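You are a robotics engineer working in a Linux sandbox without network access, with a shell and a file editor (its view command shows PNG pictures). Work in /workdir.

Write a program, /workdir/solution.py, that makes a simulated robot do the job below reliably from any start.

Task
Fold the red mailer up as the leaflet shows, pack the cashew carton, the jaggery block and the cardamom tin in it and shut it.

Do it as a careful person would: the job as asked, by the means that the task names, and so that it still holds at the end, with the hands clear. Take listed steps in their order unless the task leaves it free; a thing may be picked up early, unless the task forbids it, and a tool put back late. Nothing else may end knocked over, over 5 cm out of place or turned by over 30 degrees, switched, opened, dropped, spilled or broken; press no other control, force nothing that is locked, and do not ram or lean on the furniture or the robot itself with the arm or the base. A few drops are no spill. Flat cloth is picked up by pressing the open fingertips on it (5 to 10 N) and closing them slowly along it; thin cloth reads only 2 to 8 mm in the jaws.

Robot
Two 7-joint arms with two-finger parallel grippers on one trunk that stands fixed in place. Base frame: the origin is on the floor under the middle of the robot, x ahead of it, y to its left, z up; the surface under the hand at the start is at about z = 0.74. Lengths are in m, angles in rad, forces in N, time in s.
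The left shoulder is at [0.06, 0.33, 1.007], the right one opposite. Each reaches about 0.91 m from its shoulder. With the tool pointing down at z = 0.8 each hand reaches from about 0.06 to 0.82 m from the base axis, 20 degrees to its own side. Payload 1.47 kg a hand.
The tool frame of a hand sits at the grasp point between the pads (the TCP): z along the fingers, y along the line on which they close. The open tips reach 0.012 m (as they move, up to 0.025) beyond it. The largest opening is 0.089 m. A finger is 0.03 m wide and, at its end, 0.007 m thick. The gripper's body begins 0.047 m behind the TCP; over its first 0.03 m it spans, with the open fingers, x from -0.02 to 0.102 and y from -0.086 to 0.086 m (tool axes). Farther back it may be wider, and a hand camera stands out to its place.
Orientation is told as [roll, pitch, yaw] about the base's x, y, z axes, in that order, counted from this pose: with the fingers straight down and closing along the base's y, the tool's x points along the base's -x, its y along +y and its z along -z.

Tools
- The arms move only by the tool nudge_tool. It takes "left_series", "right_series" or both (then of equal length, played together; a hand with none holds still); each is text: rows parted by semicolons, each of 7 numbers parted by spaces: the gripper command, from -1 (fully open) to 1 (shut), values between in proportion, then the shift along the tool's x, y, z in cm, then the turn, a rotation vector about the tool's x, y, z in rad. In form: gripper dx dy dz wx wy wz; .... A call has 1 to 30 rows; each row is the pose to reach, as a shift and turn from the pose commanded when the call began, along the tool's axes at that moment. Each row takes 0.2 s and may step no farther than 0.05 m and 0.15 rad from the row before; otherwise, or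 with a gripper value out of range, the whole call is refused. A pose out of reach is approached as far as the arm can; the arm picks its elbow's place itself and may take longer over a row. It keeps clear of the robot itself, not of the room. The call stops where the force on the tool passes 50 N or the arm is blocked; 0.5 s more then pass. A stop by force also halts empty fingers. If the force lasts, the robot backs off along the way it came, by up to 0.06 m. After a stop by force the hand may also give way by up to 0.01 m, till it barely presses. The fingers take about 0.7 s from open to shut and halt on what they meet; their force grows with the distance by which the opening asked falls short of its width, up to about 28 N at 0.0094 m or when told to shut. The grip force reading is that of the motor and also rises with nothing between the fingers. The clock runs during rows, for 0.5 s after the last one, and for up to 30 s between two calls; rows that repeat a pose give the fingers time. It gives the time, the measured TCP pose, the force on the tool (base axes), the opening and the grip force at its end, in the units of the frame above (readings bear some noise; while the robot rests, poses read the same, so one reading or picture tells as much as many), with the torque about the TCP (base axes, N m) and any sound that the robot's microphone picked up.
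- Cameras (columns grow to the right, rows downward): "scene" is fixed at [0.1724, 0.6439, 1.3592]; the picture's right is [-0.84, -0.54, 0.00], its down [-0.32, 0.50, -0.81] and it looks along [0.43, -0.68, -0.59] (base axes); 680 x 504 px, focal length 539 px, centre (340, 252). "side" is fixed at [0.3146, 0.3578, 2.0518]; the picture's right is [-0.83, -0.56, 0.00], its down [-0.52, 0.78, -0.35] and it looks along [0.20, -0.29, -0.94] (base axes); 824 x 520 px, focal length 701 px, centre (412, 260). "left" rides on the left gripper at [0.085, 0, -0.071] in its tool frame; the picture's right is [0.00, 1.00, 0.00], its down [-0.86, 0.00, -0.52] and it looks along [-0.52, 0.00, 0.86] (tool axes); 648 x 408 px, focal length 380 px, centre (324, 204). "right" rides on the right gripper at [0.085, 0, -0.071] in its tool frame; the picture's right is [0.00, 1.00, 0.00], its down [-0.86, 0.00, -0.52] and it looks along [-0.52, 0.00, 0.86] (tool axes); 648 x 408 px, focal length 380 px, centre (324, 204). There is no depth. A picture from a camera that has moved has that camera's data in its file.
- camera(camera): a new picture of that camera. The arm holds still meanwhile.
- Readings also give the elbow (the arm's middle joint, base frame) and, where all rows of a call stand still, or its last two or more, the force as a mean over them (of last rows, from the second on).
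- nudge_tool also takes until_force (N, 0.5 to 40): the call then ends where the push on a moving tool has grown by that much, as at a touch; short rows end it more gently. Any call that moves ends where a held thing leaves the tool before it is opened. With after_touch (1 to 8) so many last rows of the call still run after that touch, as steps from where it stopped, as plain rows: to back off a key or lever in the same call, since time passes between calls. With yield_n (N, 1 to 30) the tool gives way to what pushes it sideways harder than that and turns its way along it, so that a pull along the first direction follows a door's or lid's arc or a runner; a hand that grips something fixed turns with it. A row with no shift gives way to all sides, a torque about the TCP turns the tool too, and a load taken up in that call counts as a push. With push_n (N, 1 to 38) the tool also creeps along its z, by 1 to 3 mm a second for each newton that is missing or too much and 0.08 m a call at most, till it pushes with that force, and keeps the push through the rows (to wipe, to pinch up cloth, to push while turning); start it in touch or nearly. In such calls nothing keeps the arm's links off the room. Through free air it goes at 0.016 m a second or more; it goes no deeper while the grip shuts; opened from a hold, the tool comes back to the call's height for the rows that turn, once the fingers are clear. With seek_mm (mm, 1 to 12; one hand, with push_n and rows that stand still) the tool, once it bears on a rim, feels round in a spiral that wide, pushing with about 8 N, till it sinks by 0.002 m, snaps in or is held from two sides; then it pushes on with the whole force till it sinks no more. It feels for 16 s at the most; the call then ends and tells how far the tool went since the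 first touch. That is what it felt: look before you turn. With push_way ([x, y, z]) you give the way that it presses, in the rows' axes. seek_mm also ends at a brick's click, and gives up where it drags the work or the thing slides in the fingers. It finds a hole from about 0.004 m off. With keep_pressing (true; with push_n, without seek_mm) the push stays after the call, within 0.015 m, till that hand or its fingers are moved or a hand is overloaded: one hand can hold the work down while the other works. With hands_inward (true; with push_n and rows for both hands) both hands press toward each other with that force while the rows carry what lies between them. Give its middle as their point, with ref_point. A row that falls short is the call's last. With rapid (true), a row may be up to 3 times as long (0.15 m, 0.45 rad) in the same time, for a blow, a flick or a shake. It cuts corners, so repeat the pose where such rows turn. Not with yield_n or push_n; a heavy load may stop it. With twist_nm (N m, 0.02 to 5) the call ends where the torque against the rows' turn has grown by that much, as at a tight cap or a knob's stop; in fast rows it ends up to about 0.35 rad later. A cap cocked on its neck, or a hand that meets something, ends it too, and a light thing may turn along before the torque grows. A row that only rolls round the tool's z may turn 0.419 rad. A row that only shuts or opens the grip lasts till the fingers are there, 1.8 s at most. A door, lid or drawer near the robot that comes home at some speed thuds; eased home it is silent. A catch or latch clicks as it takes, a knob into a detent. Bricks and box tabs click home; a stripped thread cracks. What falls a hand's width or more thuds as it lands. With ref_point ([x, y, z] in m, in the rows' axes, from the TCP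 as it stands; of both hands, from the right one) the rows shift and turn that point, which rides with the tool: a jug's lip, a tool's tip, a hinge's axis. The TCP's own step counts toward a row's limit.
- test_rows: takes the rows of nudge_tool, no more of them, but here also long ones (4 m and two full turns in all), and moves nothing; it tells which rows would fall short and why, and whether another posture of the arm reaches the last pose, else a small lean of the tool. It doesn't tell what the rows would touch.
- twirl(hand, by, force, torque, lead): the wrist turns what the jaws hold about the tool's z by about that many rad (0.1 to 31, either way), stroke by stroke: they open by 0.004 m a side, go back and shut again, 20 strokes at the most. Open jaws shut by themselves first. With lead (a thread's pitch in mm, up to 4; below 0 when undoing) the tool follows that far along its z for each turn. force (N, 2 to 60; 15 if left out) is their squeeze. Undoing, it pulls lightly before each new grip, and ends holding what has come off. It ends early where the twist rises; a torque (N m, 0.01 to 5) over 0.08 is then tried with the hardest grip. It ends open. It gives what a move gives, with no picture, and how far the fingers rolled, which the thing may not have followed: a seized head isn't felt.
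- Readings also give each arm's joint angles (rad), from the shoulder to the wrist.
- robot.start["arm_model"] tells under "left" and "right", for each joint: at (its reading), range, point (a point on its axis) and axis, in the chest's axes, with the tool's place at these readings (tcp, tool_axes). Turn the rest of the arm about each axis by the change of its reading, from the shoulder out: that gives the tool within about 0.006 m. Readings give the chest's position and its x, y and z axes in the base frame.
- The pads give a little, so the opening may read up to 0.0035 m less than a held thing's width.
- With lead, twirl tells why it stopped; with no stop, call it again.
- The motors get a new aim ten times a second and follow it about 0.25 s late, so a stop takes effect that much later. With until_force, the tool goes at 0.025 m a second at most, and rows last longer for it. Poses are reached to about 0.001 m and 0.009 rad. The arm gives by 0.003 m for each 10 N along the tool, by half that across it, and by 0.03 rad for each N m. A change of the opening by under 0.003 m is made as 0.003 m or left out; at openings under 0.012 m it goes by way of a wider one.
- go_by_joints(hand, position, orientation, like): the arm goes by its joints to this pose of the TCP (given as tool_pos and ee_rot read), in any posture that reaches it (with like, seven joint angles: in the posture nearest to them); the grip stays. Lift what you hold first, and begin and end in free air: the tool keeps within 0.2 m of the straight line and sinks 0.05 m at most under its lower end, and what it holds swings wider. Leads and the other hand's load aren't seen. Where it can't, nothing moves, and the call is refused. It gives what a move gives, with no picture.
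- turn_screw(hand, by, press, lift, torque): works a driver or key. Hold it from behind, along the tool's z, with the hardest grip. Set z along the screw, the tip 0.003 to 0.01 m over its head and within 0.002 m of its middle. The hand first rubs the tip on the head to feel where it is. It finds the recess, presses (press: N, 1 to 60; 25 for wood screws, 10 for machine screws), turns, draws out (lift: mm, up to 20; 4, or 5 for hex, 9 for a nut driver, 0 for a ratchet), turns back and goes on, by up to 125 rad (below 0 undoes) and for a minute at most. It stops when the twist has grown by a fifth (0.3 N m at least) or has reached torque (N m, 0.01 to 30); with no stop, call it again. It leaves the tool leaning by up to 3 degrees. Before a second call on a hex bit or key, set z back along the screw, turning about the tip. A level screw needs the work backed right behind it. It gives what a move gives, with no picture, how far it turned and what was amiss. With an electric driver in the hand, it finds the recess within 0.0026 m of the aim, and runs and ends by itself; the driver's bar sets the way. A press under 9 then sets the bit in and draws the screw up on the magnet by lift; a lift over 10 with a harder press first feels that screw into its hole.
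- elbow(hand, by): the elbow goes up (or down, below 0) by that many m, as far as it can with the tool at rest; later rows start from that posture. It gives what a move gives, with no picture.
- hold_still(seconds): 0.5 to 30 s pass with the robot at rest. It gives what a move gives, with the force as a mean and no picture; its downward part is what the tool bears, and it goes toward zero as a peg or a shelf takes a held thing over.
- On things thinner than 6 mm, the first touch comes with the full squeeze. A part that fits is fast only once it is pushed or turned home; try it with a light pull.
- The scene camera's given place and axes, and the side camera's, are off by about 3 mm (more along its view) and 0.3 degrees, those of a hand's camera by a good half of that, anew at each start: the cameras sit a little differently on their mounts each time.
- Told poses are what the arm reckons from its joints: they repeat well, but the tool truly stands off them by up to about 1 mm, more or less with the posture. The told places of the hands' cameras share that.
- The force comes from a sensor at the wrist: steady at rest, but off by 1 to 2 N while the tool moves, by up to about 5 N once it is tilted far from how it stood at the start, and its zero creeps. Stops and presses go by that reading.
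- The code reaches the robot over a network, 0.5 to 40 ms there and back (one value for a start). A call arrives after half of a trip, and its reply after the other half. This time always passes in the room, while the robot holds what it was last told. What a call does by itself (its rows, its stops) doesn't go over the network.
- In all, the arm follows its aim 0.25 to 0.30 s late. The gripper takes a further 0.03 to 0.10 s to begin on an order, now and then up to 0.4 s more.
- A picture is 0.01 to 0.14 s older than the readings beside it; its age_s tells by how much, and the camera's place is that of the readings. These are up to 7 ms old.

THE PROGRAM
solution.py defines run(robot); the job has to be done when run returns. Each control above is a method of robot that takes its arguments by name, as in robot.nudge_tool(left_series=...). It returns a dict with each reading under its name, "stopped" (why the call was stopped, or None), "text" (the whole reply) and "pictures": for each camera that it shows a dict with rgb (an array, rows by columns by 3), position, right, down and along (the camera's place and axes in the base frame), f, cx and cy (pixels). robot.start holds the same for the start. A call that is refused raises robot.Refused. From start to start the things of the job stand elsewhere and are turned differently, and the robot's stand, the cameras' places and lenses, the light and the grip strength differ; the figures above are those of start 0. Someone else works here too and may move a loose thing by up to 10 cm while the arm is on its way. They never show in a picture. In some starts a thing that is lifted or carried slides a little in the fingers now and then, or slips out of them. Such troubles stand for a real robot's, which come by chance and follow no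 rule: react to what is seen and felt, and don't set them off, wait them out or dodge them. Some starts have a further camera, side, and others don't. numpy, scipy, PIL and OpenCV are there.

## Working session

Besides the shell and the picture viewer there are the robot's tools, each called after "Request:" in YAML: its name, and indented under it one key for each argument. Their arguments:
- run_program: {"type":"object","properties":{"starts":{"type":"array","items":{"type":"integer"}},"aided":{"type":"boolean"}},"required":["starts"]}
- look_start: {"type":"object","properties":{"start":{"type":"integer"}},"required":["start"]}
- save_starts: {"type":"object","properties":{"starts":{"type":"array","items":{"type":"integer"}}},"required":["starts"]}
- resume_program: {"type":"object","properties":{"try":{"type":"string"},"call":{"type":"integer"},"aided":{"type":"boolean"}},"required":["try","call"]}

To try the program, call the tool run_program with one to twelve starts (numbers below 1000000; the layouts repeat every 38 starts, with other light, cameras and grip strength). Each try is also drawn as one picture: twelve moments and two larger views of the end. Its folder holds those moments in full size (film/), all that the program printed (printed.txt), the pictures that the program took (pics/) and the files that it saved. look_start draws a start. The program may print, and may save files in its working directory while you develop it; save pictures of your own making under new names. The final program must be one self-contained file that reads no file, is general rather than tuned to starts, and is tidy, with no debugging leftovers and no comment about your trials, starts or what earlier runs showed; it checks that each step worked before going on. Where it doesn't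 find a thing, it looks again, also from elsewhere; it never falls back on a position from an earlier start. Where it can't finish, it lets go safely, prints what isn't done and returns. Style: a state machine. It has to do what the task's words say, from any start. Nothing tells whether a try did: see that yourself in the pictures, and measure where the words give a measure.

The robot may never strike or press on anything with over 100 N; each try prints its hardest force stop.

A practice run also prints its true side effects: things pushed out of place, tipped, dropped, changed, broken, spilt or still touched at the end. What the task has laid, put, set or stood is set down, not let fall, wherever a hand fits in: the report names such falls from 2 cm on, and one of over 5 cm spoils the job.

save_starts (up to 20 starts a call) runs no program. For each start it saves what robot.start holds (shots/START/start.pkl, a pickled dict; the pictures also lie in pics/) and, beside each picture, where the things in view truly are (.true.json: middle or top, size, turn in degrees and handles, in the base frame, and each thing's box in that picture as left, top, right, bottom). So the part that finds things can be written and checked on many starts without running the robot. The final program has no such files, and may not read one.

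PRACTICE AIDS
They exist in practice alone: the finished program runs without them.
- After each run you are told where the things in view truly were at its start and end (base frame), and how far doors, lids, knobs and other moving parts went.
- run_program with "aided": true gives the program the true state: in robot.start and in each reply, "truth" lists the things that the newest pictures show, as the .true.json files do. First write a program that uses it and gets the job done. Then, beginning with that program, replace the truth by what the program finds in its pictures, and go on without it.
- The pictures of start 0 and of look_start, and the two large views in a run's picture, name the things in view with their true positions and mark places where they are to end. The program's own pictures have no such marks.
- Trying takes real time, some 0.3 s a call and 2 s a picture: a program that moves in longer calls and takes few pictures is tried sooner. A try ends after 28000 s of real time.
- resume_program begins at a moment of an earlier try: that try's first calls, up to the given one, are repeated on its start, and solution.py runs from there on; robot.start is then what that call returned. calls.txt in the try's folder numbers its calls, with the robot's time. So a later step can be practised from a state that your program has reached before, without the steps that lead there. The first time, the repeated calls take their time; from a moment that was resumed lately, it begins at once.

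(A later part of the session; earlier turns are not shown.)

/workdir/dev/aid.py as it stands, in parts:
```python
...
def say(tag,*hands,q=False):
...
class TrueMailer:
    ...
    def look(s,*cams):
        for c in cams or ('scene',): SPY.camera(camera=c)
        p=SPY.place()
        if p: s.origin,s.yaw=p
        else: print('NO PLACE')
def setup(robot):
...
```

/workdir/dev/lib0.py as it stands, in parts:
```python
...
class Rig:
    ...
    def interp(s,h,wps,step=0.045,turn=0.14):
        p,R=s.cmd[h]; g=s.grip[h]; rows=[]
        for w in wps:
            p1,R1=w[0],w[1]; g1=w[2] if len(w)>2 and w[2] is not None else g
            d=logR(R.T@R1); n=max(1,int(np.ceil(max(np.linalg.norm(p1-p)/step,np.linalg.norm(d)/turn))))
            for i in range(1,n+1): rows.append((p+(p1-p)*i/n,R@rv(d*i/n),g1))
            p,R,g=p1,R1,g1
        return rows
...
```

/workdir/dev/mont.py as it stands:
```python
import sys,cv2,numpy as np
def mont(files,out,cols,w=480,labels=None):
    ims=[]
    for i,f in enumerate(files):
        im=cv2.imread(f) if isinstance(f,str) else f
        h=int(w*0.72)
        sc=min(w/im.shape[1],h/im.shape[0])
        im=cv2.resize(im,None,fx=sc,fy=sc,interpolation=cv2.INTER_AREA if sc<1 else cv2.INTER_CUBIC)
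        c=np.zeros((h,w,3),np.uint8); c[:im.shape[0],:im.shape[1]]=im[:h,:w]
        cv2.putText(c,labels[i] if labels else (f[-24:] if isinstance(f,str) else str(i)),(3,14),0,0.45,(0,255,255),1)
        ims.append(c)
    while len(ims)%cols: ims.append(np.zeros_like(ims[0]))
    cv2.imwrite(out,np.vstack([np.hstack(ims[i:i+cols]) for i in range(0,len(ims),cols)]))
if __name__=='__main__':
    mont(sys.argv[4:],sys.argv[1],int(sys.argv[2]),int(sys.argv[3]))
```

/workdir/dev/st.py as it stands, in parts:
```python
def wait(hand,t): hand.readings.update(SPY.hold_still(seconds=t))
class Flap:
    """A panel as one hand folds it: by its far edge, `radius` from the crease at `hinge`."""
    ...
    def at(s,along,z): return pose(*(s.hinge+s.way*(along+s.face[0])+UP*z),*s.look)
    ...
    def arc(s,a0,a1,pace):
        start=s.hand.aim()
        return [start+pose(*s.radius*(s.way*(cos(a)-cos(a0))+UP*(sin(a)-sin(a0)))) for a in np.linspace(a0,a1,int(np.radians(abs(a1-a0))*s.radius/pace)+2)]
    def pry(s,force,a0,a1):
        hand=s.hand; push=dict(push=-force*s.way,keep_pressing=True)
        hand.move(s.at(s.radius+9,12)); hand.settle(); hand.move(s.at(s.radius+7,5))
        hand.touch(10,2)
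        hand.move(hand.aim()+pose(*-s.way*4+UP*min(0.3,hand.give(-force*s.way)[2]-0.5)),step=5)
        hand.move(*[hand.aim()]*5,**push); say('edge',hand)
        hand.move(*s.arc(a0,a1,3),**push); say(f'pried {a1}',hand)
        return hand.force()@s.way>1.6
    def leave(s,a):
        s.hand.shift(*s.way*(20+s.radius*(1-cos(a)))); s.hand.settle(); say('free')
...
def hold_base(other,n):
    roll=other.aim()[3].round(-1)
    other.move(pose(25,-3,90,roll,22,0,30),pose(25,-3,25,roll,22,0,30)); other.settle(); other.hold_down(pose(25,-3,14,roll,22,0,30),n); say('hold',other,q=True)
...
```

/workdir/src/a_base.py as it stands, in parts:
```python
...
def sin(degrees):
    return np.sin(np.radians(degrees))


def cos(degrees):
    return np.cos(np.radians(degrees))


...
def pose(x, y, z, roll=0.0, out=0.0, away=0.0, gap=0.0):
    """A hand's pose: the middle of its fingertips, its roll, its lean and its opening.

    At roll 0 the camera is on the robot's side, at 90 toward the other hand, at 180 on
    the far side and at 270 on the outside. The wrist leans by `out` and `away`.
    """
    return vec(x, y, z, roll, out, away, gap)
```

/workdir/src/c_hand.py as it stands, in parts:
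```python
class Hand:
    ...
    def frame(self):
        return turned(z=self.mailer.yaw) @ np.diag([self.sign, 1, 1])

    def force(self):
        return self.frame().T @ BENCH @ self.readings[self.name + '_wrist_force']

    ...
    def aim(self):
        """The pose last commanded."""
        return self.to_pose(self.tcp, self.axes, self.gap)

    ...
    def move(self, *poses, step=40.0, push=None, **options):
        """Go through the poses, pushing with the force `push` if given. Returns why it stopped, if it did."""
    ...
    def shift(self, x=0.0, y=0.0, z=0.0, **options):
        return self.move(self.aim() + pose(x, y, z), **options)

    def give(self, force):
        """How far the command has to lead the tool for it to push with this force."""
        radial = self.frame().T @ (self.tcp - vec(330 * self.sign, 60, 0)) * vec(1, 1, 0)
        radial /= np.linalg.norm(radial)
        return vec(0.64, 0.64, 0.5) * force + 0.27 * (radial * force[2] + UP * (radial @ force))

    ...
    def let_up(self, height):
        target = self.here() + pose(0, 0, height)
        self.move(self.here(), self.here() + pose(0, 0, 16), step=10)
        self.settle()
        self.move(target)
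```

```bash
cd /workdir && cat dev/aid.py && cat dev/st.py && cat dev/e8.py && cat dev/mk.sh && ls runs
```

```text
np.set_printoptions(precision=2,suppress=True,linewidth=200)
SH={'front wall':'F','back wall':'B','left front ear':'lfe','right front ear':'rfe','left back ear':'lbe','right back ear':'rbe','left outer wall':'lO','left wall top':'lT','left inner wall':'lI','right outer wall':'rO','right wall top':'rT','right inner wall':'rI','lid':'L','left lid wing':'lW','right lid wing':'rW','tuck flap':'K'}
class Spy:
    """wraps the robot: counts calls, keeps the truth"""
    def __init__(s,robot):
        s.r=robot; s.start=robot.start; s.Refused=robot.Refused; s.n=N0; s.T={}; s.now=robot.start.get('time_s') or 0; s.note(robot.start)
    def note(s,rep):
        s.now=rep.get('time_s') or s.now
        for x in rep.get('truth') or []: s.T[x['name']]=dict(x,t=s.now)
    def __getattr__(s,k):
        f=getattr(s.r,k)
        def g(**kw):
            s.n+=1; rep=f(**kw); s.note(rep)
            if k!='camera':
                extra=[l for l in rep['text'].split('\n') if not l.startswith(('left_','right_','left joints allow','right joints allow','time_s','chest','stops so far'))]
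                if extra and 'as much as was asked' not in extra[0] and not (kw.get('until_force') and rep['stopped']) and 'left the tool' not in extra[0]: print('  !!',s.n,[e[:170] for e in extra])
            return rep
        return g
    def fresh(s,n): return n in s.T and s.T[n]['t']>=s.now-0.3
    def place(s):
        T=s.T
        L={'red mailer right outer wall':(93.3,0),'red mailer left outer wall':(-93.3,0),'red mailer front wall':(0,-59),'red mailer back wall':(0,59),'red mailer':(0,0)}
        ns=[n for n in L if s.fresh(n)]
        if len(ns)<2: return None
        A=np.array([L[n] for n in ns]); B=np.array([to_bench(T[n].get('pivot',T[n]['centre']))[:2] for n in ns])
        A0=A-A.mean(0);B0=B-B.mean(0)
        yaw=np.degrees(np.arctan2((A0[:,0]*B0[:,1]-A0[:,1]*B0[:,0]).sum(),(A0*B0).sum()))
        return vec(*(B.mean(0)-turned(z=yaw)[:2,:2]@A.mean(0)),0),yaw
    def angles(s):
        A={n:s.T['red mailer '+n]['now'] for n in SH if s.fresh('red mailer '+n)}
        p=s.place() or (MAILER.origin,MAILER.yaw)
        def loc(n): return turned(z=p[1]).T@(to_bench(s.T['red mailer '+n]['pivot'])-p[0])
        for n,kids,ax,sg,h in (('back wall',('lid','left back ear','right back ear'),1,1,59),('front wall',('left front ear','right front ear'),1,-1,59),('left outer wall',('left wall top',),0,-1,93.3),('right outer wall',('right wall top',),0,1,93.3)):
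            for k in kids:
                if n not in A and k in A: q=loc(k); A[n]=np.degrees(np.arctan2(q[2]-1.4,sg*q[ax]-h))
        return A
def say(tag,*hands,q=False):
    s=SPY; o=f'[{s.n}] {tag} '
    for h in hands:
        o+=f"{h.name[0]}{np.round(h.here()[:3],1)} F{np.round(h.force(),1)} "
        if h.opening()>0.5: o+=f'w{h.opening():.1f} '
        if q: o+=f"q{np.round(h.readings[h.name+'_joint angles'],1)} "
    p=s.place()
    if p:
        o+=f"m{np.round(p[0]-MAILER.origin)[:2].astype(int)}{p[1]-MAILER.yaw:+.0f} "
        if s.fresh('red mailer') and s.T['red mailer']['tilt']: o+=f"tilt{s.T['red mailer']['tilt']} "
    for n,a in s.angles().items():
        if abs(a-SAID.get(n,0))>=TOL: o+=f"{SH[n]}={a:.0f} "; SAID[n]=a
    print(' '.join(o.split()).replace('[ ','[').replace(' ]',']'))
SAID={}; TOL=2.5
class TrueMailer:
    origin=vec(0,0,0); yaw=0
    def look(s,*cams):
        for c in cams or ('scene',): SPY.camera(camera=c)
        p=SPY.place()
        if p: s.origin,s.yaw=p
        else: print('NO PLACE')
def setup(robot):
    global SPY,MAILER
    SPY=Spy(robot); MAILER=TrueMailer(); rd=dict(robot.start)
    if 'left_tool_pos' not in rd: rd.update(SPY.hold_still(seconds=0.5))
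    p=SPY.place()
    if p: MAILER.origin,MAILER.yaw=p
    else: MAILER.look()
    return MAILER,Hand(SPY,'left',MAILER,rd),Hand(SPY,'right',MAILER,rd)
def wait(hand,t): hand.readings.update(SPY.hold_still(seconds=t))
class Flap:
    """A panel as one hand folds it: by its far edge, `radius` from the crease at `hinge`."""
    def __init__(s,hand,hinge,way,radius,face,look):
        s.hand,s.hinge,s.way,s.radius,s.face,s.look=hand,vec(*hinge,0),vec(*way,0),radius,face,look
    def at(s,along,z): return pose(*(s.hinge+s.way*(along+s.face[0])+UP*z),*s.look)
    def on(s,a):
        depth=np.interp(a,[20,90],[22,11]); slack=np.interp(a,[20,45],[3,0])
        r=s.radius-(depth if a>90 else 0)
        return s.at(r*cos(a)+1.4*sin(a)+slack,max(2,1.4+r*sin(a)-(depth if a<=90 else 1.4*cos(a))-s.face[1]))
    def swing(s,a0,a1): s.hand.move(*[s.on(a) for a in np.linspace(a0,a1,int(abs(a1-a0)/6)+2)])
    def arc(s,a0,a1,pace):
        start=s.hand.aim()
        return [start+pose(*s.radius*(s.way*(cos(a)-cos(a0))+UP*(sin(a)-sin(a0)))) for a in np.linspace(a0,a1,int(np.radians(abs(a1-a0))*s.radius/pace)+2)]
    def pry(s,force,a0,a1):
        hand=s.hand; push=dict(push=-force*s.way,keep_pressing=True)
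        hand.move(s.at(s.radius+9,12)); hand.settle(); hand.move(s.at(s.radius+7,5))
        hand.touch(10,2)
        hand.move(hand.aim()+pose(*-s.way*4+UP*min(0.3,hand.give(-force*s.way)[2]-0.5)),step=5)
        hand.move(*[hand.aim()]*5,**push); say('edge',hand)
        hand.move(*s.arc(a0,a1,3),**push); say(f'pried {a1}',hand)
        return hand.force()@s.way>1.6
    def leave(s,a):
        s.hand.shift(*s.way*(20+s.radius*(1-cos(a)))); s.hand.settle(); say('free')
def front(M,L,R):
    L.move(pose(110,-120,200))
    R.move(pose(150,20,150,90,15),pose(60,58,50,90,28,0,60)); R.settle()
    R.hold_down(pose(60,58,15,90,28,0,60),35)
    L.move(pose(-45,-150,60)); M.look()
    f=Flap(L,(-50,-59),(0,-1),68,(15,0),(0,0,0))
    for i in range(4):
        ok=f.pry(11 if i==0 else 9.5,min(i,1)*4,50); f.leave(50)
        if ok: break
    f=Flap(L,(55,-59),(0,-1),68,(15,0),(0,0,0))
    L.move(f.at(76,45),f.at(76,3)); f.swing(20,140); say('folded',L); wait(L,8); f.swing(140,60); say('back',L)
    L.move(pose(110,-120,130)); R.let_up(30)
def back(M,L,R):
    R.move(pose(20,10,40,90,22,0,30)); R.settle(); R.hold_down(pose(20,10,14,90,22,0,30),28)
    L.move(pose(170,100,160),pose(170,140,160,290),pose(106,250,50,290)); M.look(); say('above',L,q=True)
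    f=Flap(L,(108,59),(0,1),167,(6.5,0),(290,0,0))
    for i in range(4):
        if f.pry(8.5,min(i,1)*2,42): break
        f.leave(42)
    L.move(*[p+pose(0,0,0,-12,8)*min(1,i/4) for i,p in enumerate(f.arc(40,80,10))]); say('80',L)
    L.move(*f.arc(80,20,25))
    f=Flap(L,(106,59),(0,1),169,(11.5,8),(278,8,0))
    R.let_up(20); R.move(pose(152,-5,40,90,40,0,0),pose(152,-5,25,180,45,0,0)); M.look(); R.settle(); R.hold_down(pose(150,-15,13,180,45),20)
    f.swing(20,147); say('147',L); wait(L,8); say('dwelt',L); f.swing(147,55); say('back',L)
    R.let_up(100); R.move(pose(130,0,110,90,22))
    L.move(pose(190,150,130,270))
def ear(hand,v,top,wall=80):
    def on(a):
        away=-np.interp(a,[10,60],[0,18]) if v>0 else 0
        r,h=38,24
        return pose(90+r*cos(a)+1.4*sin(a)+12.7,v*(59+h*cos(wall)-r*sin(a)*sin(wall)+9*cos(a)),1.4+h*sin(wall)+r*sin(a)*cos(wall)-8,270,32,away)
    hand.move(on(0)+pose(45,v*25,60),on(0)+pose(10,v*22,0),*[on(a) for a in np.linspace(0,top,12)]); say(f'{top}',hand,q=True); wait(hand,4)
    hand.move(*[on(a) for a in np.linspace(top,60,4)],on(60)+pose(50,0,70)); say('out')
def hold_base(other,n):
    roll=other.aim()[3].round(-1)
    other.move(pose(25,-3,90,roll,22,0,30),pose(25,-3,25,roll,22,0,30)); other.settle(); other.hold_down(pose(25,-3,14,roll,22,0,30),n); say('hold',other,q=True)
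def ears(M,hand,other,n=18):
    hold_base(other,n)
    M.look()
    ear(hand,1,158); ear(hand,-1,158)
def strip(M,hand):
    f=Flap(hand,(93.3,0),(1,0),141.7,(15,0),(270,0,0))
    hand.move(f.at(150,70))
    for i in range(4):
        if f.pry(8.5,min(i,1)*2,45): break
        f.leave(45)
    hand.move(*f.arc(44,97,10)); say('97',hand); wait(hand,4)
    hand.move(*f.arc(97,35,25)); say('back',hand); hand.shift(10,0,70)
def run(robot):
    M,L,R=setup(robot)
    front(M,L,R); back(M,L,R)
    ears(M,L,R); R.let_up(90)
    R.move(pose(200,0,140,90,10),pose(200,0,140,270,10))
    ears(M,R,L,28); strip(M,R); M.look('scene','side'); say('end')
#!/bin/bash
# usage: mk.sh exp.py N0
cd /workdir; (cat src/a_base.py src/c_hand.py; echo "N0=${2:-0}"; cat dev/aid.py dev/st.py dev/$1) > solution.py; python3 -m py_compile solution.py
003_start0
004_start36
005_start36
006_start36
007_start36
008_start36
009_start36
010_start36
011_start36
012_start0
012_start1
012_start3
012_start5
013_start36
014_start36
015_start36
016_start36
017_start36
018_start36
019_start36
020_start36
021_start36
022_start36
023_start36
024_start36
```

View /workdir/start0/pics/000_scene.png

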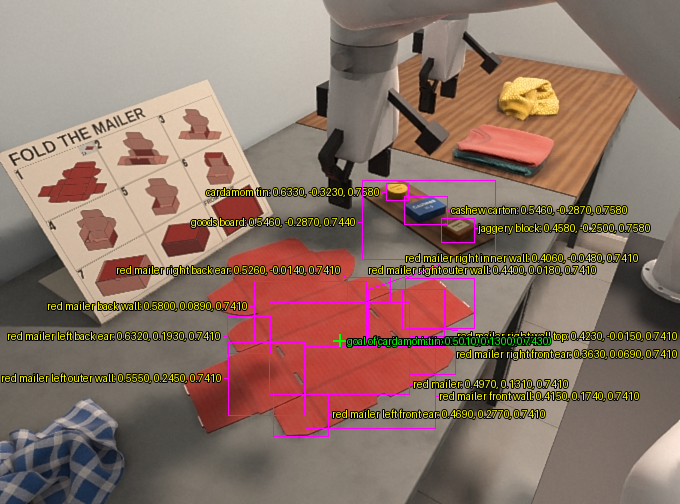

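```bash
cd /workdir && ls runs/024_start36 runs/024_start36/film runs/024_start36/pics dev pics && cat runs/024_start36/printed.txt | cut -c1-200
```

```text
dev:
aid.py
am.pkl
blank.png
comp.py
e1.py
e2.py
e3.py
e4.py
e5.py
e6.py
e7.py
e8.py
geo.py
ik.py
ik2.py
lib0.py
mk.sh
mont.py
rect.py
st.py
summ.py
top.py

pics:

runs/024_start36:
calls.txt
film
film.png
pics
printed.txt
solution.py

runs/024_start36/film:
00_0s.png
01_11s.png
02_37s.png
03_57s.png
04_69s.png
05_93s.png
06_118s.png
07_143s.png
08_173s.png
09_203s.png
10_261s.png
11_275s.png

runs/024_start36/pics:
000_left.json
000_left.png
000_right.json
000_right.png
000_scene.json
000_scene.png
000_side.json
000_side.png
009_scene.json
009_scene.png
040_scene.json
040_scene.png
068_scene.json
068_scene.png
086_scene.json
086_scene.png
104_scene.json
104_scene.png
155_scene.json
155_scene.png
156_side.json
156_side.png
[12] edge l[-49.5 -141.8 0.2] F[1.1 -12.2 6.1] m[0 0]+0
[13] pried 50 l[-49.4 -118.7 52.1] F[1.1 -7. 2.8] m[0 0]+0 F=48
[14] free m[0 0]+0 F=19
[16] folded l[54.9 -32.5 40.3] F[1.5 -4.3 4.7] m[0 1]-0 F=137 lfe=-4 rfe=-4
[18] back l[55. -109.8 44.] F[0. 0.1 -0.2] m[0 1]-0 F=81 lfe=-1 rfe=-1
[30] above l[108.8 248.9 50.5] F[0.4 -0. -0.1] q[0.3 1.1 -0.4 0.9 0.4 1.2 1.9] m[0 0]+0
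[35] edge l[107.2 232.7 0.1] F[-0.2 7. 1.4] m[0 0]+0
[37] pried 42 l[106.8 186.6 107.6] F[-0.2 -0.1 -0.1] m[0 -1]+0 B=6
[38] free m[0 -1]+0
[43] edge l[108.9 238.2 0.2] F[0.1 8.2 0.6] m[0 -1]+1
[45] pried 42 l[109.2 190.6 104.1] F[0.8 3.5 0.8] m[0 -1]+1 B=36 L=11 lW=8
[46] 80 l[109.8 90.6 160.7] F[1.1 1.4 0.1] m[0 -1]+0 B=75 L=8
[56] 147 l[106.1 -60.9 82.8] F[0.6 -0.3 0.9] m[0 -6]+1 L=32 B=127
[57] dwelt l[105.8 -60.3 83.1] F[0.4 -0.1 1.1] m[0 -6]+1
[58] back l[105. 169.7 115.7] F[0.4 -0.1 0.4] m[0 -6]+1 L=18 lW=2 B=73
[66] hold r[25.5 -3. 9.1] F[0.4 -0.3 18.] w30.4 q[1. 0.6 -0.3 1.9 0.9 0.6 -1.6] m[0 -6]+1
[68] 158 l[67.3 41.1 21.9] F[0.5 -1.3 1.2] q[0.2 0.3 -0. 2.4 1.5 0.5 0.4] m[0 0]+0 B=68 lbe=146
[70] out m[0 0]+0 lbe=85
[71] 158 l[66.8 -40.2 21.9] F[1.1 0.5 1.5] q[0.1 0.2 -0. 2.5 1. 0.7 0.8] m[0 0]+0 F=75 lfe=153
[73] out m[0 0]+0 lfe=88
[81] hold l[25.7 -3.4 8.3] F[-2.4 -0.9 28.9] w31.5 q[0.2 0.3 0.1 2.3 0.8 0.5 1.2] m[0 0]+0
[83] 158 r[68.2 40.1 20.2] F[0.9 0.2 0.6] q[1.1 0.6 -0.4 2. 1.7 0.4 0.8] m[0 0]+0 B=71 rbe=147
[85] out m[0 0]+0 rbe=84
[86] 158 r[67.6 -40. 20.3] F[0.7 1.4 0.9] q[1.1 0.5 -0.5 2.1 1.3 0.6 1.1] m[0 0]+0 rfe=153
[88] out m[0 0]+0 rfe=88
[94] edge r[235.3 -0.6 8.3] F[0.1 1. 0.1] m[0 0]+0
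[96] pried 45 r[82.3 -1.3 108.5] F[0.3 0.7 0.6] m[0 0]+0
[97] free m[0 0]+0
[102] edge r[235.6 0.4 8.6] F[0.3 0.8 0.1] m[0 0]+0
[104] pried 45 r[90. -0.2 104.] F[0.5 0.6 0.1] m[0 0]+0
[105] free m[0 0]+0
[110] edge r[235.4 0.6 8.6] F[0.1 0.9 0.1] m[0 0]+0
[112] pried 45 r[90.8 0.2 103.5] F[-0.1 1. 0.] m[0 0]-0
[113] free m[0 0]-0
[118] edge r[235.4 0.1 8.3] F[0.3 0.7 0.4] m[0 0]-0
[120] pried 45 r[91. 0.1 104.6] F[0.5 0.8 0.] m[0 0]-0
[121] free m[0 0]-0
[122] 97 r[33.3 0.1 146.4] F[-0.4 1.1 0.3] m[0 0]-0
[124] back r[166.3 -0. 87.] F[0.2 0.8 0.1] m[0 0]-0
[127] end m[0 0]+0
```

```bash
cd /workdir && python3 dev/mont.py /tmp/m.png 2 800 runs/024_start36/pics/155_scene.png runs/024_start36/pics/156_side.png
```

```text
(no output)
```

View /tmp/m.png

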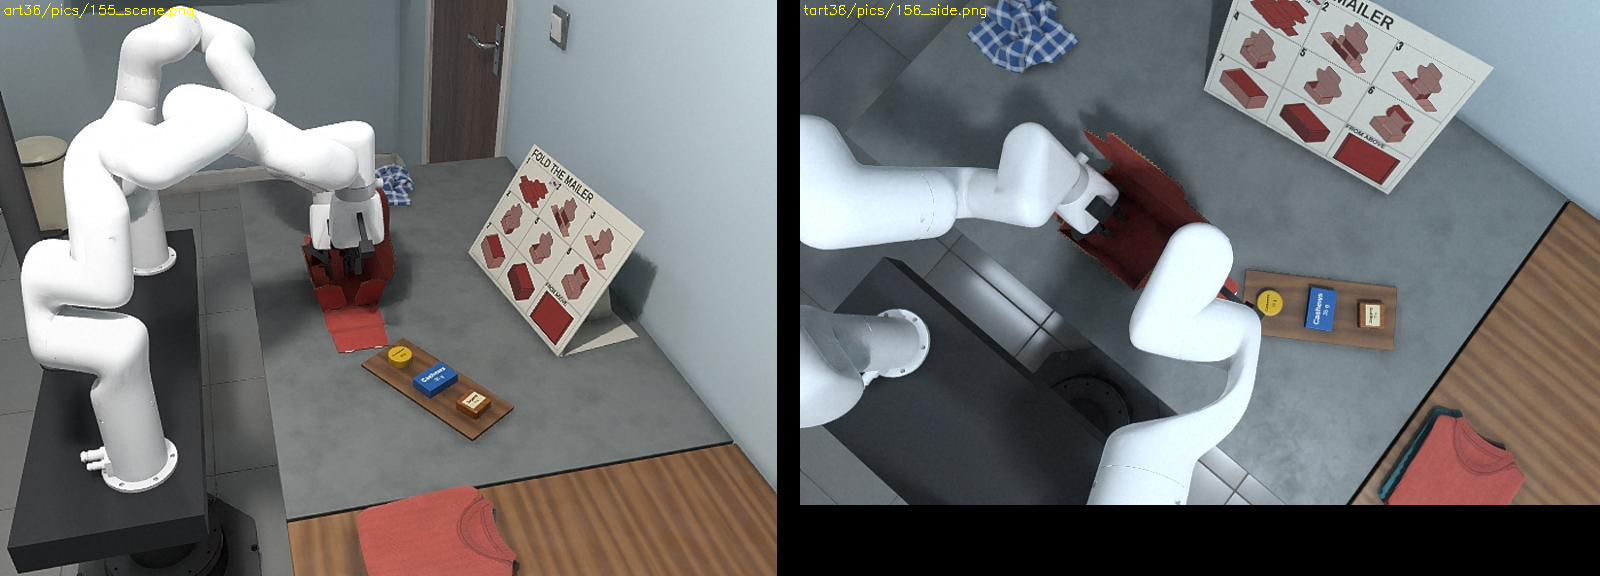

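```bash
cd /workdir && python3 - <<'E'
import pickle
s=pickle.load(open('shots/0/start.pkl','rb'))
for h in ('left','right'):
    am=s['arm_model'][h]
    print(h,[j['range'] for j in am['joints']] if 'joints' in am else am)
E
cat dev/ik2.py
cat > dev/e9.py <<'E'
def strip(M,hand):
    f=Flap(hand,(93.3,0),(1,0),141.7,(15,0),(90,0,0))
    hand.move(f.at(150,70))
    for i in range(4):
        if f.pry(8.5,min(i,1)*2,45): break
        f.leave(45)
    for a0,a1 in ((44,60),(60,80),(80,97)):
        hand.move(*f.arc(a0,a1,10)); say(str(a1),hand,q=True)
    wait(hand,2); M.look('scene','side')
    hand.move(*f.arc(97,35,25)); say('back',hand); hand.shift(30,0,0)
def run(robot):
    M,L,R=setup(robot)
    L.gap=30; L.tcp-=L.frame()@L.give(L.force())
    L.let_up(90); L.move(pose(220,0,130,270),pose(240,0,130,90))
    hold_base(R,28); M.look()
    strip(M,L); M.look('scene','side'); say('end')
E
dev/mk.sh e9.py 88
```

```text
left {'at': [0.39427, -0.0075, 0.09215, 1.88181, 0.0007, 1.26711, -2.65499], 'range': [[-3.05433, 3.05433], [-2.02458, 2.05949], [-3.05433, 3.05433], [-0.05236, 3.15905], [-3.05433, 3.05433], [-1.65806, 3.10669], [-3.05433, 3.05433]], 'point': [[0.06, 0.33, 0.0], [0.06, 0.33, 0.0], [0.058, 0.3309, 0.293], [0.1044, 0.3063, 0.2934], [0.4138, 0.1427, 0.265], [0.4138, 0.1427, 0.265], [0.481, 0.1072, 0.168]], 'axis': [[0.0, 0.0, -1.0], [0.3841, 0.9233, 0.0], [0.007, -0.0029, -1.0], [0.4675, 0.884, 0.0007], [-0.8437, 0.4459, 0.2988], [0.4673, 0.8841, 0.0], [-0.0002, 0.0001, 1.0]], 'slides': [False, False, False, False, False, False, False], 'tcp': [0.481, 0.1072, 0.0182], 'tool_axes': [[-1.0, -0.0004, -0.0002], [-0.0004, 1.0, -0.0001], [0.0002, -0.0001, -1.0]]}
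right {'at': [1.88426, -0.6538, -1.52472, 1.84377, -0.66637, 1.38143, -2.62253], 'range': [[-3.05433, 3.05433], [-2.02458, 2.05949], [-3.05433, 3.05433], [-0.05236, 3.15905], [-3.05433, 3.05433], [-1.65806, 3.10669], [-3.05433, 3.05433]], 'point': [[0.06, -0.33, 0.0], [0.06, -0.33, 0.0], [0.115, -0.4995, 0.2326], [0.1643, -0.4815, 0.234], [0.4902, -0.351, 0.2298], [0.4902, -0.351, 0.2298], [0.5564, -0.3133, 0.1329]], 'axis': [[0.0, 0.0, 1.0], [-0.9512, -0.3084, 0.0], [0.1876, -0.5786, 0.7938], [-0.2884, 0.7401, 0.6076], [0.8536, 0.4861, -0.187], [-0.4948, 0.869, 0.0004], [0.0008, 0.0009, -1.0]], 'slides': [False, False, False, False, False, False, False], 'tcp': [0.5565, -0.3132, -0.0169], 'tool_axes': [[-1.0, 0.0015, -0.0008], [0.0015, 1.0, 0.0009], [0.0008, 0.0009, -1.0]]}
import sys; sys.path.insert(0,'/workdir/dev')
from ik import *
exec(open('/workdir/src/a_base.py').read()+open('/workdir/src/c_hand.py').read())
class Ml: pass
def check(h,poses,places=((480,50),(500,130),(505,250)),sws=(0,25,50)):
    for p in poses:
        s=f'{h[0]} {p}'
        for x,y in places:
            m=Ml(); m.origin=vec(-y,x,0); m.yaw=0
            H=Hand.__new__(Hand); H.sign=1 if h=='right' else -1; H.mailer=m
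            t,A=H.to_tool(pose(*p)); P=BENCH.T@(t+TABLE_Z*UP)/1000; R=BENCH.T@A
            s+=f'\n    y{y}:'
            for sw in sws:
                q,e=ik(h,P,R,sw,[-0.6,0.5,1.0,1.8,-0.3,1.0,0]); c=-2.5+np.radians(p[3]); q[6]=(q[6]-c+np.pi)%(2*np.pi)-np.pi+c
                s+=f' [{q[3]:.1f} {q[4]:.1f} {q[5]:.1f} {q[6]:.1f}]'+('' if e<1e-3 else f'!{e:.2f}')
        print(s)
if __name__=='__main__':
    print(am['left']['range'])
    check('left',[(65,268,20,0,45),(65,70,215,0,45),(65,-98,150,0,45),(65,268,20,180,45),(65,-98,150,180,45),(125,85,20,0,55),(55,30,20,0,55),(125,-85,20,0,55),(55,-30,20,0,55),(55,-30,20,180,55),(70,0,30,0,0,-8)])
    check('right',[(125,85,20,0,55),(55,30,20,0,55),(125,-85,20,0,55),(70,0,30,0,0,-8),(150,-30,8,270,35),(150,-30,8,0,45)])
```

Request:
resume_program:
  try: "024_start36"
  call: 88
  aided: true

```text
start 36: the program ran to its end; ended at 293 s after 53 calls; force stops 0; side effects: parcel is still touched; parcel left inner is still touched; picture: runs/025_start36/film.png
truly, at the start (base frame, m): red mailer middle [0.502, 0.13, 0.741], turned -91.0 degrees; cashew carton middle [0.606, -0.249, 0.758], turned 29.0 degrees; red mailer inside top [0.506, 0.13, 0.743], turned -91.0 degrees; jaggery block middle [0.657, -0.329, 0.758], turned 36.0 degrees; cardamom tin middle [0.556, -0.168, 0.758], turned 32.0 degrees; red mailer front wall middle [0.409, 0.132, 0.741], turned to 0.0 degrees (shut 90.0, open 0.0); red mailer right front ear middle [0.409, 0.015, 0.741], turned to -0.0 degrees (shut 90.0, open 0.0); red mailer left front ear middle [0.412, 0.248, 0.741], turned to -0.0 degrees (shut 90.0, open 0.0); red mailer right inner wall middle [0.499, -0.071, 0.741], turned to 0.0 degrees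 (shut 90.0, open 0.0); red mailer right outer wall middle [0.5, 0.003, 0.741], turned to -0.0 degrees (shut 90.0, open 0.0); red mailer left outer wall middle [0.503, 0.258, 0.741], turned to -0.0 degrees (shut 90.0, open 0.0); goods board middle [0.606, -0.249, 0.744], turned 32.0 degrees; red mailer right wall top middle [0.5, -0.034, 0.741], turned to 0.0 degrees (shut 90.0, open 0.0); red mailer left wall top middle [0.504, 0.295, 0.741], turned to 0.0 degrees (shut 90.0, open 0.0); red mailer back wall middle [0.595, 0.129, 0.741], turned to -0.0 degrees (shut 90.0, open 0.0); red mailer left inner wall middle [0.504, 0.332, 0.741], turned to 0.0 degrees (shut 90.0, open 0.0)
truly, at the end (base frame, m): red mailer middle [0.491, 0.127, 0.741], turned -89.0 degrees; cashew carton middle [0.606, -0.249, 0.758], turned 29.0 degrees; red mailer inside top [0.495, 0.127, 0.743], turned -89.0 degrees; jaggery block middle [0.657, -0.329, 0.758], turned 36.0 degrees; cardamom tin middle [0.556, -0.168, 0.758], turned 32.0 degrees; red mailer left inner wall middle [0.488, 0.313, 0.795], turned to -0.7 degrees (shut 90.0, open 0.0); red mailer right front ear middle [0.451, 0.035, 0.78], turned to 87.9 degrees (shut 90.0, open 0.0); red mailer front wall middle [0.423, 0.126, 0.774], turned to 74.5 degrees (shut 90.0, open 0.0); red mailer right back ear middle [0.539, 0.035, 0.781], turned to 84.3 degrees (shut 90.0, open 0.0); red mailer back wall middle [0.562, 0.128, 0.774], turned to 69.9 degrees (shut 90.0, open 0.0); red mailer left wall top middle [0.489, 0.285, 0.772], turned to 16.9 degrees (shut 90.0, open 0.0); red mailer right outer wall middle [0.494, -0.001, 0.742], turned to 0.0 degrees (shut 90.0, open 0.0); red mailer left outer wall middle [0.489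, 0.251, 0.755], turned to 24.0 degrees (shut 90.0, open 0.0); red mailer left front ear middle [0.447, 0.217, 0.78], turned to 88.0 degrees (shut 90.0, open 0.0); red mailer lid middle [0.577, 0.128, 0.863], turned to 16.9 degrees (shut 90.0, open 0.0); red mailer right wall top middle [0.494, -0.038, 0.742], turned to 0.0 degrees (shut 90.0, open 0.0)
truly, parts that move: red mailer front wall turns from 90 (shut) to 0 (open) degrees: 0 at the start, 0 to 137.6 on the way, 74.5 at the end; red mailer right front ear turns from 90 (shut) to 0 (open) degrees: -0 at the start, -5.6 to 152.9 on the way, 87.9 at the end; red mailer left front ear turns from 90 (shut) to 0 (open) degrees: -0 at the start, -5.6 to 152.9 on the way, 88 at the end; red mailer right inner wall turns from 90 (shut) to 0 (open) degrees: 0 at the start, 0 to 0 on the way, 0 at the end; red mailer right outer wall turns from 90 (shut) to 0 (open) degrees: -0 at the start, -0 to -0 on the way, 0 at the end; red mailer left outer wall turns from 90 (shut) to 0 (open) degrees: -0 at the start, -0 to 81.8 on the way, 24 at the end; red mailer right wall top turns from 90 (shut) to 0 (open) degrees: 0 at the start, 0 to 0 on the way, 0 at the end; red mailer left wall top turns from 90 (shut) to 0 (open) degrees: 0 at the start, 0 to 47.5 on the way, 16.9 at the end
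[97] hold r[25.5 -3.6 8.9] F[0.9 -1.6 28.] w31.5 q[1.1 0.6 -0.4 1.9 1. 0.6 1.5] m[0 0]-0 F=74 B=70 lfe=88 rfe=88 lbe=85 rbe=84 L=17
[104] edge l[249.1 -1.1 0.1] F[8.1 -0.9 3.] m[0 0]-0
[106] pried 45 l[152.8 -0.8 99.4] F[0.2 0. 0.3] m[0 0]-0 lT=5
[107] free m[0 0]+0
[112] edge l[248.9 0.1 0.1] F[7.7 0.7 2.2] m[0 0]-0
[114] pried 45 l[182.3 0.3 94.6] F[1.1 0.4 0.1] m[0 0]-0 lO=24 lT=48 lI=12
[115] free m[0 0]+0 lT=20 lI=-0 lO=4
[120] edge l[243.3 -0.6 0.] F[2. -0.4 2.5] m[0 0]-0
[122] pried 45 l[146.4 -1. 94.2] F[1.2 -0.4 0.1] m[0 0]-0 lO=54 lT=36 lI=7
[123] free m[0 0]-0 lO=29 lT=26 lI=3
[128] edge l[241.4 0.4 -0.2] F[1.3 -0.5 2.6] m[0 0]-0 lO=22 lT=22
[130] pried 45 l[109.7 0.2 95.4] F[1. 0.1 -0.1] m[0 0]-0 lO=82 lT=26
[131] free m[0 0]-0 lO=49
[132] 60 l[140.1 1.2 119.4] F[0.5 0.3 0.3] q[0.2 -0. -0.1 2.3 -0. 0.8 -1.4] m[0 0]-0 lO=63
[133] 80 l[93.9 0.1 135.7] F[0.9 0.3 0.] q[0.3 -0. -0. 2.2 -0. 0.9 -1.3] m[0 0]-0 lO=79 lT=30
[134] 97 l[52.2 0.6 137.] F[0.3 0.1 -0.2] q[0.3 0. 0. 2.2 -0. 0.9 -1.2] m[0 0]+0
[138] back l[185.7 0.5 76.8] F[0.2 0.2 0.2] m[0 0]-0 lO=26 lT=18 lI=-0
[141] end m[0 0]+0
```

```bash
cd /workdir && ls runs/025_start36/pics/*png && python3 dev/mont.py /tmp/m.png 2 700 $(ls runs/025_start36/pics/*png | tail -4)
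```

```text
runs/025_start36/pics/125_scene.png
runs/025_start36/pics/167_scene.png
runs/025_start36/pics/168_side.png
runs/025_start36/pics/171_scene.png
runs/025_start36/pics/172_side.png
```

View /tmp/m.png

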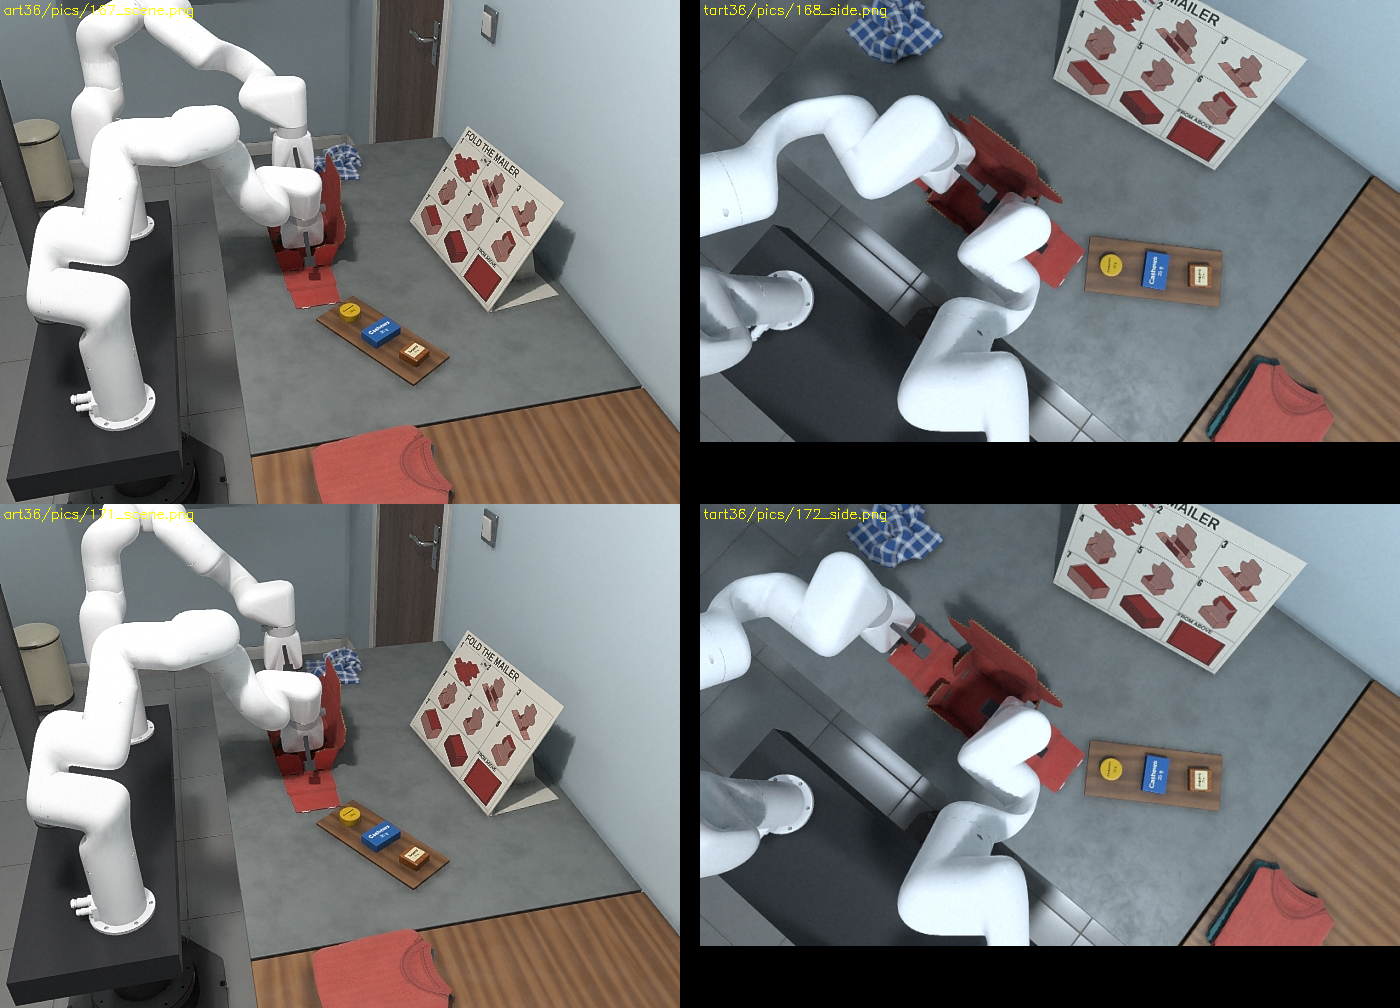

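```bash
cd /workdir && cat > dev/e9.py <<'E'
def over(b):
    r=np.interp(b,[100,180,220],[28,42,50])
    x=93.3+6.8*cos(45+b/2)+r*cos(b)+1.35*sin(b); z=69.35+6.8*sin(45+b/2)+r*sin(b)-1.35*cos(b)
    x+=np.interp(b,[170,190],[6.5,0])
    x2=np.interp(b,[100,180,195,215,240],[160,125,118,98,95])
    return pose((x+x2)/2,-8,z,0,0,-5,x2-x)
def run(robot):
    M,L,R=setup(robot)
    R.gap=30; R.tcp-=R.frame()@R.give(R.force())
    L.move(pose(200,0,100,90),pose(225,-8,95,15,0,-5,65)); say('ready',L,q=True)
    L.move(over(100)); say('100',L,q=True)
    b0=100
    for b in (130,160,180,195,215,235,250,260,270):
        L.move(*[over(x) for x in np.linspace(b0,b,5)[1:]]); say(str(b),L); b0=b
        if b in (215,270): SPY.camera(camera='left')
    p=L.aim(); p[6]=0; L.move(p,p,p); say('shut',L)
    p[6]=40; L.move(p,p); say('open',L)
    L.shift(0,0,120); SPY.camera(camera='left'); SPY.camera(camera='right'); say('end')
E
dev/mk.sh e9.py 131
```

```text
(no output)
```

Request:
resume_program:
  try: "025_start36"
  call: 131
  aided: true

```text
start 36: the program ran to its end; ended at 317 s after 20 calls; force stops 0; side effects: parcel is still touched; picture: runs/026_start36/film.png
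truly, at the start (base frame, m): red mailer middle [0.502, 0.13, 0.741], turned -91.0 degrees; cashew carton middle [0.606, -0.249, 0.758], turned 29.0 degrees; red mailer inside top [0.506, 0.13, 0.743], turned -91.0 degrees; jaggery block middle [0.657, -0.329, 0.758], turned 36.0 degrees; cardamom tin middle [0.556, -0.168, 0.758], turned 32.0 degrees; red mailer front wall middle [0.409, 0.132, 0.741], turned to 0.0 degrees (shut 90.0, open 0.0); red mailer right front ear middle [0.409, 0.015, 0.741], turned to -0.0 degrees (shut 90.0, open 0.0); red mailer left front ear middle [0.412, 0.248, 0.741], turned to -0.0 degrees (shut 90.0, open 0.0); red mailer right inner wall middle [0.499, -0.071, 0.741], turned to 0.0 degrees (shut 90.0, open 0.0); red mailer right outer wall middle [0.5, 0.003, 0.741], turned to -0.0 degrees (shut 90.0, open 0.0); red mailer left outer wall middle [0.503, 0.258, 0.741], turned to -0.0 degrees (shut 90.0, open 0.0); goods board middle [0.606, -0.249, 0.744], turned 32.0 degrees; red mailer right wall top middle [0.5, -0.034, 0.741], turned to 0.0 degrees (shut 90.0, open 0.0); red mailer left wall top middle [0.504, 0.295, 0.741], turned to 0.0 degrees (shut 90.0, open 0.0); red mailer back wall middle [0.595, 0.129, 0.741], turned to -0.0 degrees (shut 90.0, open 0.0); red mailer left inner wall middle [0.504, 0.332, 0.741], turned to 0.0 degrees (shut 90.0, open 0.0)
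truly, at the end (base frame, m): red mailer middle [0.491, 0.129, 0.741], turned -89.0 degrees; cashew carton middle [0.606, -0.249, 0.758], turned 29.0 degrees; red mailer inside top [0.495, 0.129, 0.743], turned -89.0 degrees; jaggery block middle [0.657, -0.329, 0.758], turned 36.0 degrees; cardamom tin middle [0.556, -0.168, 0.758], turned 32.0 degrees; red mailer right front ear middle [0.451, 0.037, 0.78], turned to 87.9 degrees (shut 90.0, open 0.0); red mailer front wall middle [0.424, 0.128, 0.774], turned to 74.9 degrees (shut 90.0, open 0.0); red mailer right back ear middle [0.538, 0.037, 0.781], turned to 84.3 degrees (shut 90.0, open 0.0); red mailer left inner wall middle [0.49, 0.241, 0.824], turned to 58.6 degrees (shut 90.0, open 0.0); red mailer back wall middle [0.562, 0.13, 0.774], turned to 69.7 degrees (shut 90.0, open 0.0); red mailer right outer wall middle [0.493, 0.001, 0.742], turned to 0.0 degrees (shut 90.0, open 0.0); red mailer left lid wing middle [0.575, 0.237, 0.863], turned to 1.4 degrees (shut 90.0, open 0.0); red mailer left wall top middle [0.489, 0.265, 0.798], turned to 27.4 degrees (shut 90.0, open 0.0); red mailer left front ear middle [0.448, 0.219, 0.78], turned to 88.0 degrees (shut 90.0, open 0.0); red mailer left back ear middle [0.536, 0.222, 0.781], turned to 84.7 degrees (shut 90.0, open 0.0); red mailer right wall top middle [0.494, -0.036, 0.742], turned to 0.0 degrees (shut 90.0, open 0.0)
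truly, parts that move: red mailer front wall turns from 90 (shut) to 0 (open) degrees: 0 at the start, 0 to 74.9 on the way, 74.9 at the end; red mailer right front ear turns from 90 (shut) to 0 (open) degrees: -0 at the start, -0 to 87.9 on the way, 87.9 at the end; red mailer left front ear turns from 90 (shut) to 0 (open) degrees: -0 at the start, -0 to 106 on the way, 88 at the end; red mailer right inner wall turns from 90 (shut) to 0 (open) degrees: 0 at the start, 0 to 0 on the way, 0 at the end; red mailer right outer wall turns from 90 (shut) to 0 (open) degrees: -0 at the start, -0 to -0 on the way, 0 at the end; red mailer left outer wall turns from 90 (shut) to 0 (open) degrees: -0 at the start, -0 to 94.2 on the way, 88.7 at the end; red mailer right wall top turns from 90 (shut) to 0 (open) degrees: 0 at the start, 0 to 0 on the way, 0 at the end; red mailer left wall top turns from 90 (shut) to 0 (open) degrees: 0 at the start, 0 to 55.5 on the way, 27.4 at the end
[132] ready l[224.3 -8.5 94.6] F[0.6 0.2 0.3] w64.8 q[0.1 -0. -0.2 2.5 -0. 0.6 -2.9] m[0 0]+0 F=74 B=70 lfe=88 rfe=88 lbe=85 rbe=84 lT=26 lI=3 L=17 lO=38
[133] 100 l[127.9 -7.8 103.5] F[0.8 -0.1 -0.1] w64.8 q[0.2 -0. -0.1 2.4 -0. 0.7 -2.9] m[0 0]+0 lO=84 lT=30
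[134] 130 l[111.7 -7.9 102.3] F[0.8 0.5 0.3] w70.5 m[0 0]+0 lfe=92 lbe=93 lO=90 lT=34 lI=6
[135] 160 l[97.1 -7.5 90.5] F[0.7 0.3 2.5] w73.5 m[0 0]+0 lfe=103 lbe=104 lO=94 lT=47 lI=11
[136] 180 l[86.8 -7.3 76.5] F[0.5 0.2 3.3] w74.5 m[0 0]+0 lfe=106 lbe=108 lT=56 lI=24
[137] 195 l[79.2 -7. 64.7] F[-0.1 1.4 3.9] w75.2 m[0 0]+0 lI=38
[138] 215 l[71.3 -6.4 47.9] F[0.6 0.5 6.6] w54.0 m[0 0]+0 lfe=92 lbe=93 lO=90 lT=40 lI=80
[140] 235 l[73.5 -5.8 40.1] F[-0.5 -3.1 17.] w52.8 m[0 0]+0 lfe=89 lbe=89 lT=30 lI=100
[141] 250 l[72.3 -4.9 32.2] F[-11.6 -0.9 13.4] w55.7 m[0 0]+0 lT=26 lI=105
[142] 260 l[72. -4.4 29.1] F[-18.6 -0.3 11.1] w57.2 m[0 0]+0
[144] 270 l[83.4 -6.2 22.9] F[-9.8 1.7 5.2] w44.5 m[-1 0]-0 lI=102
[146] shut l[83.5 -6.2 23.1] F[-9.6 1.7 5.2] w44.5 m[-1 0]-0
[148] open l[85.7 -6.5 23.1] F[-8.1 -0.4 9.3] w47.7 m[-2 0]-0 lT=32 lI=96
[151] end m[-2 0]-0 lbe=85 lT=27 lI=59 lO=52
```

```bash
cd /workdir && python3 dev/mont.py /tmp/m.png 2 700 $(ls runs/026_start36/pics/*png | tail -4)
```

```text
(no output)
```

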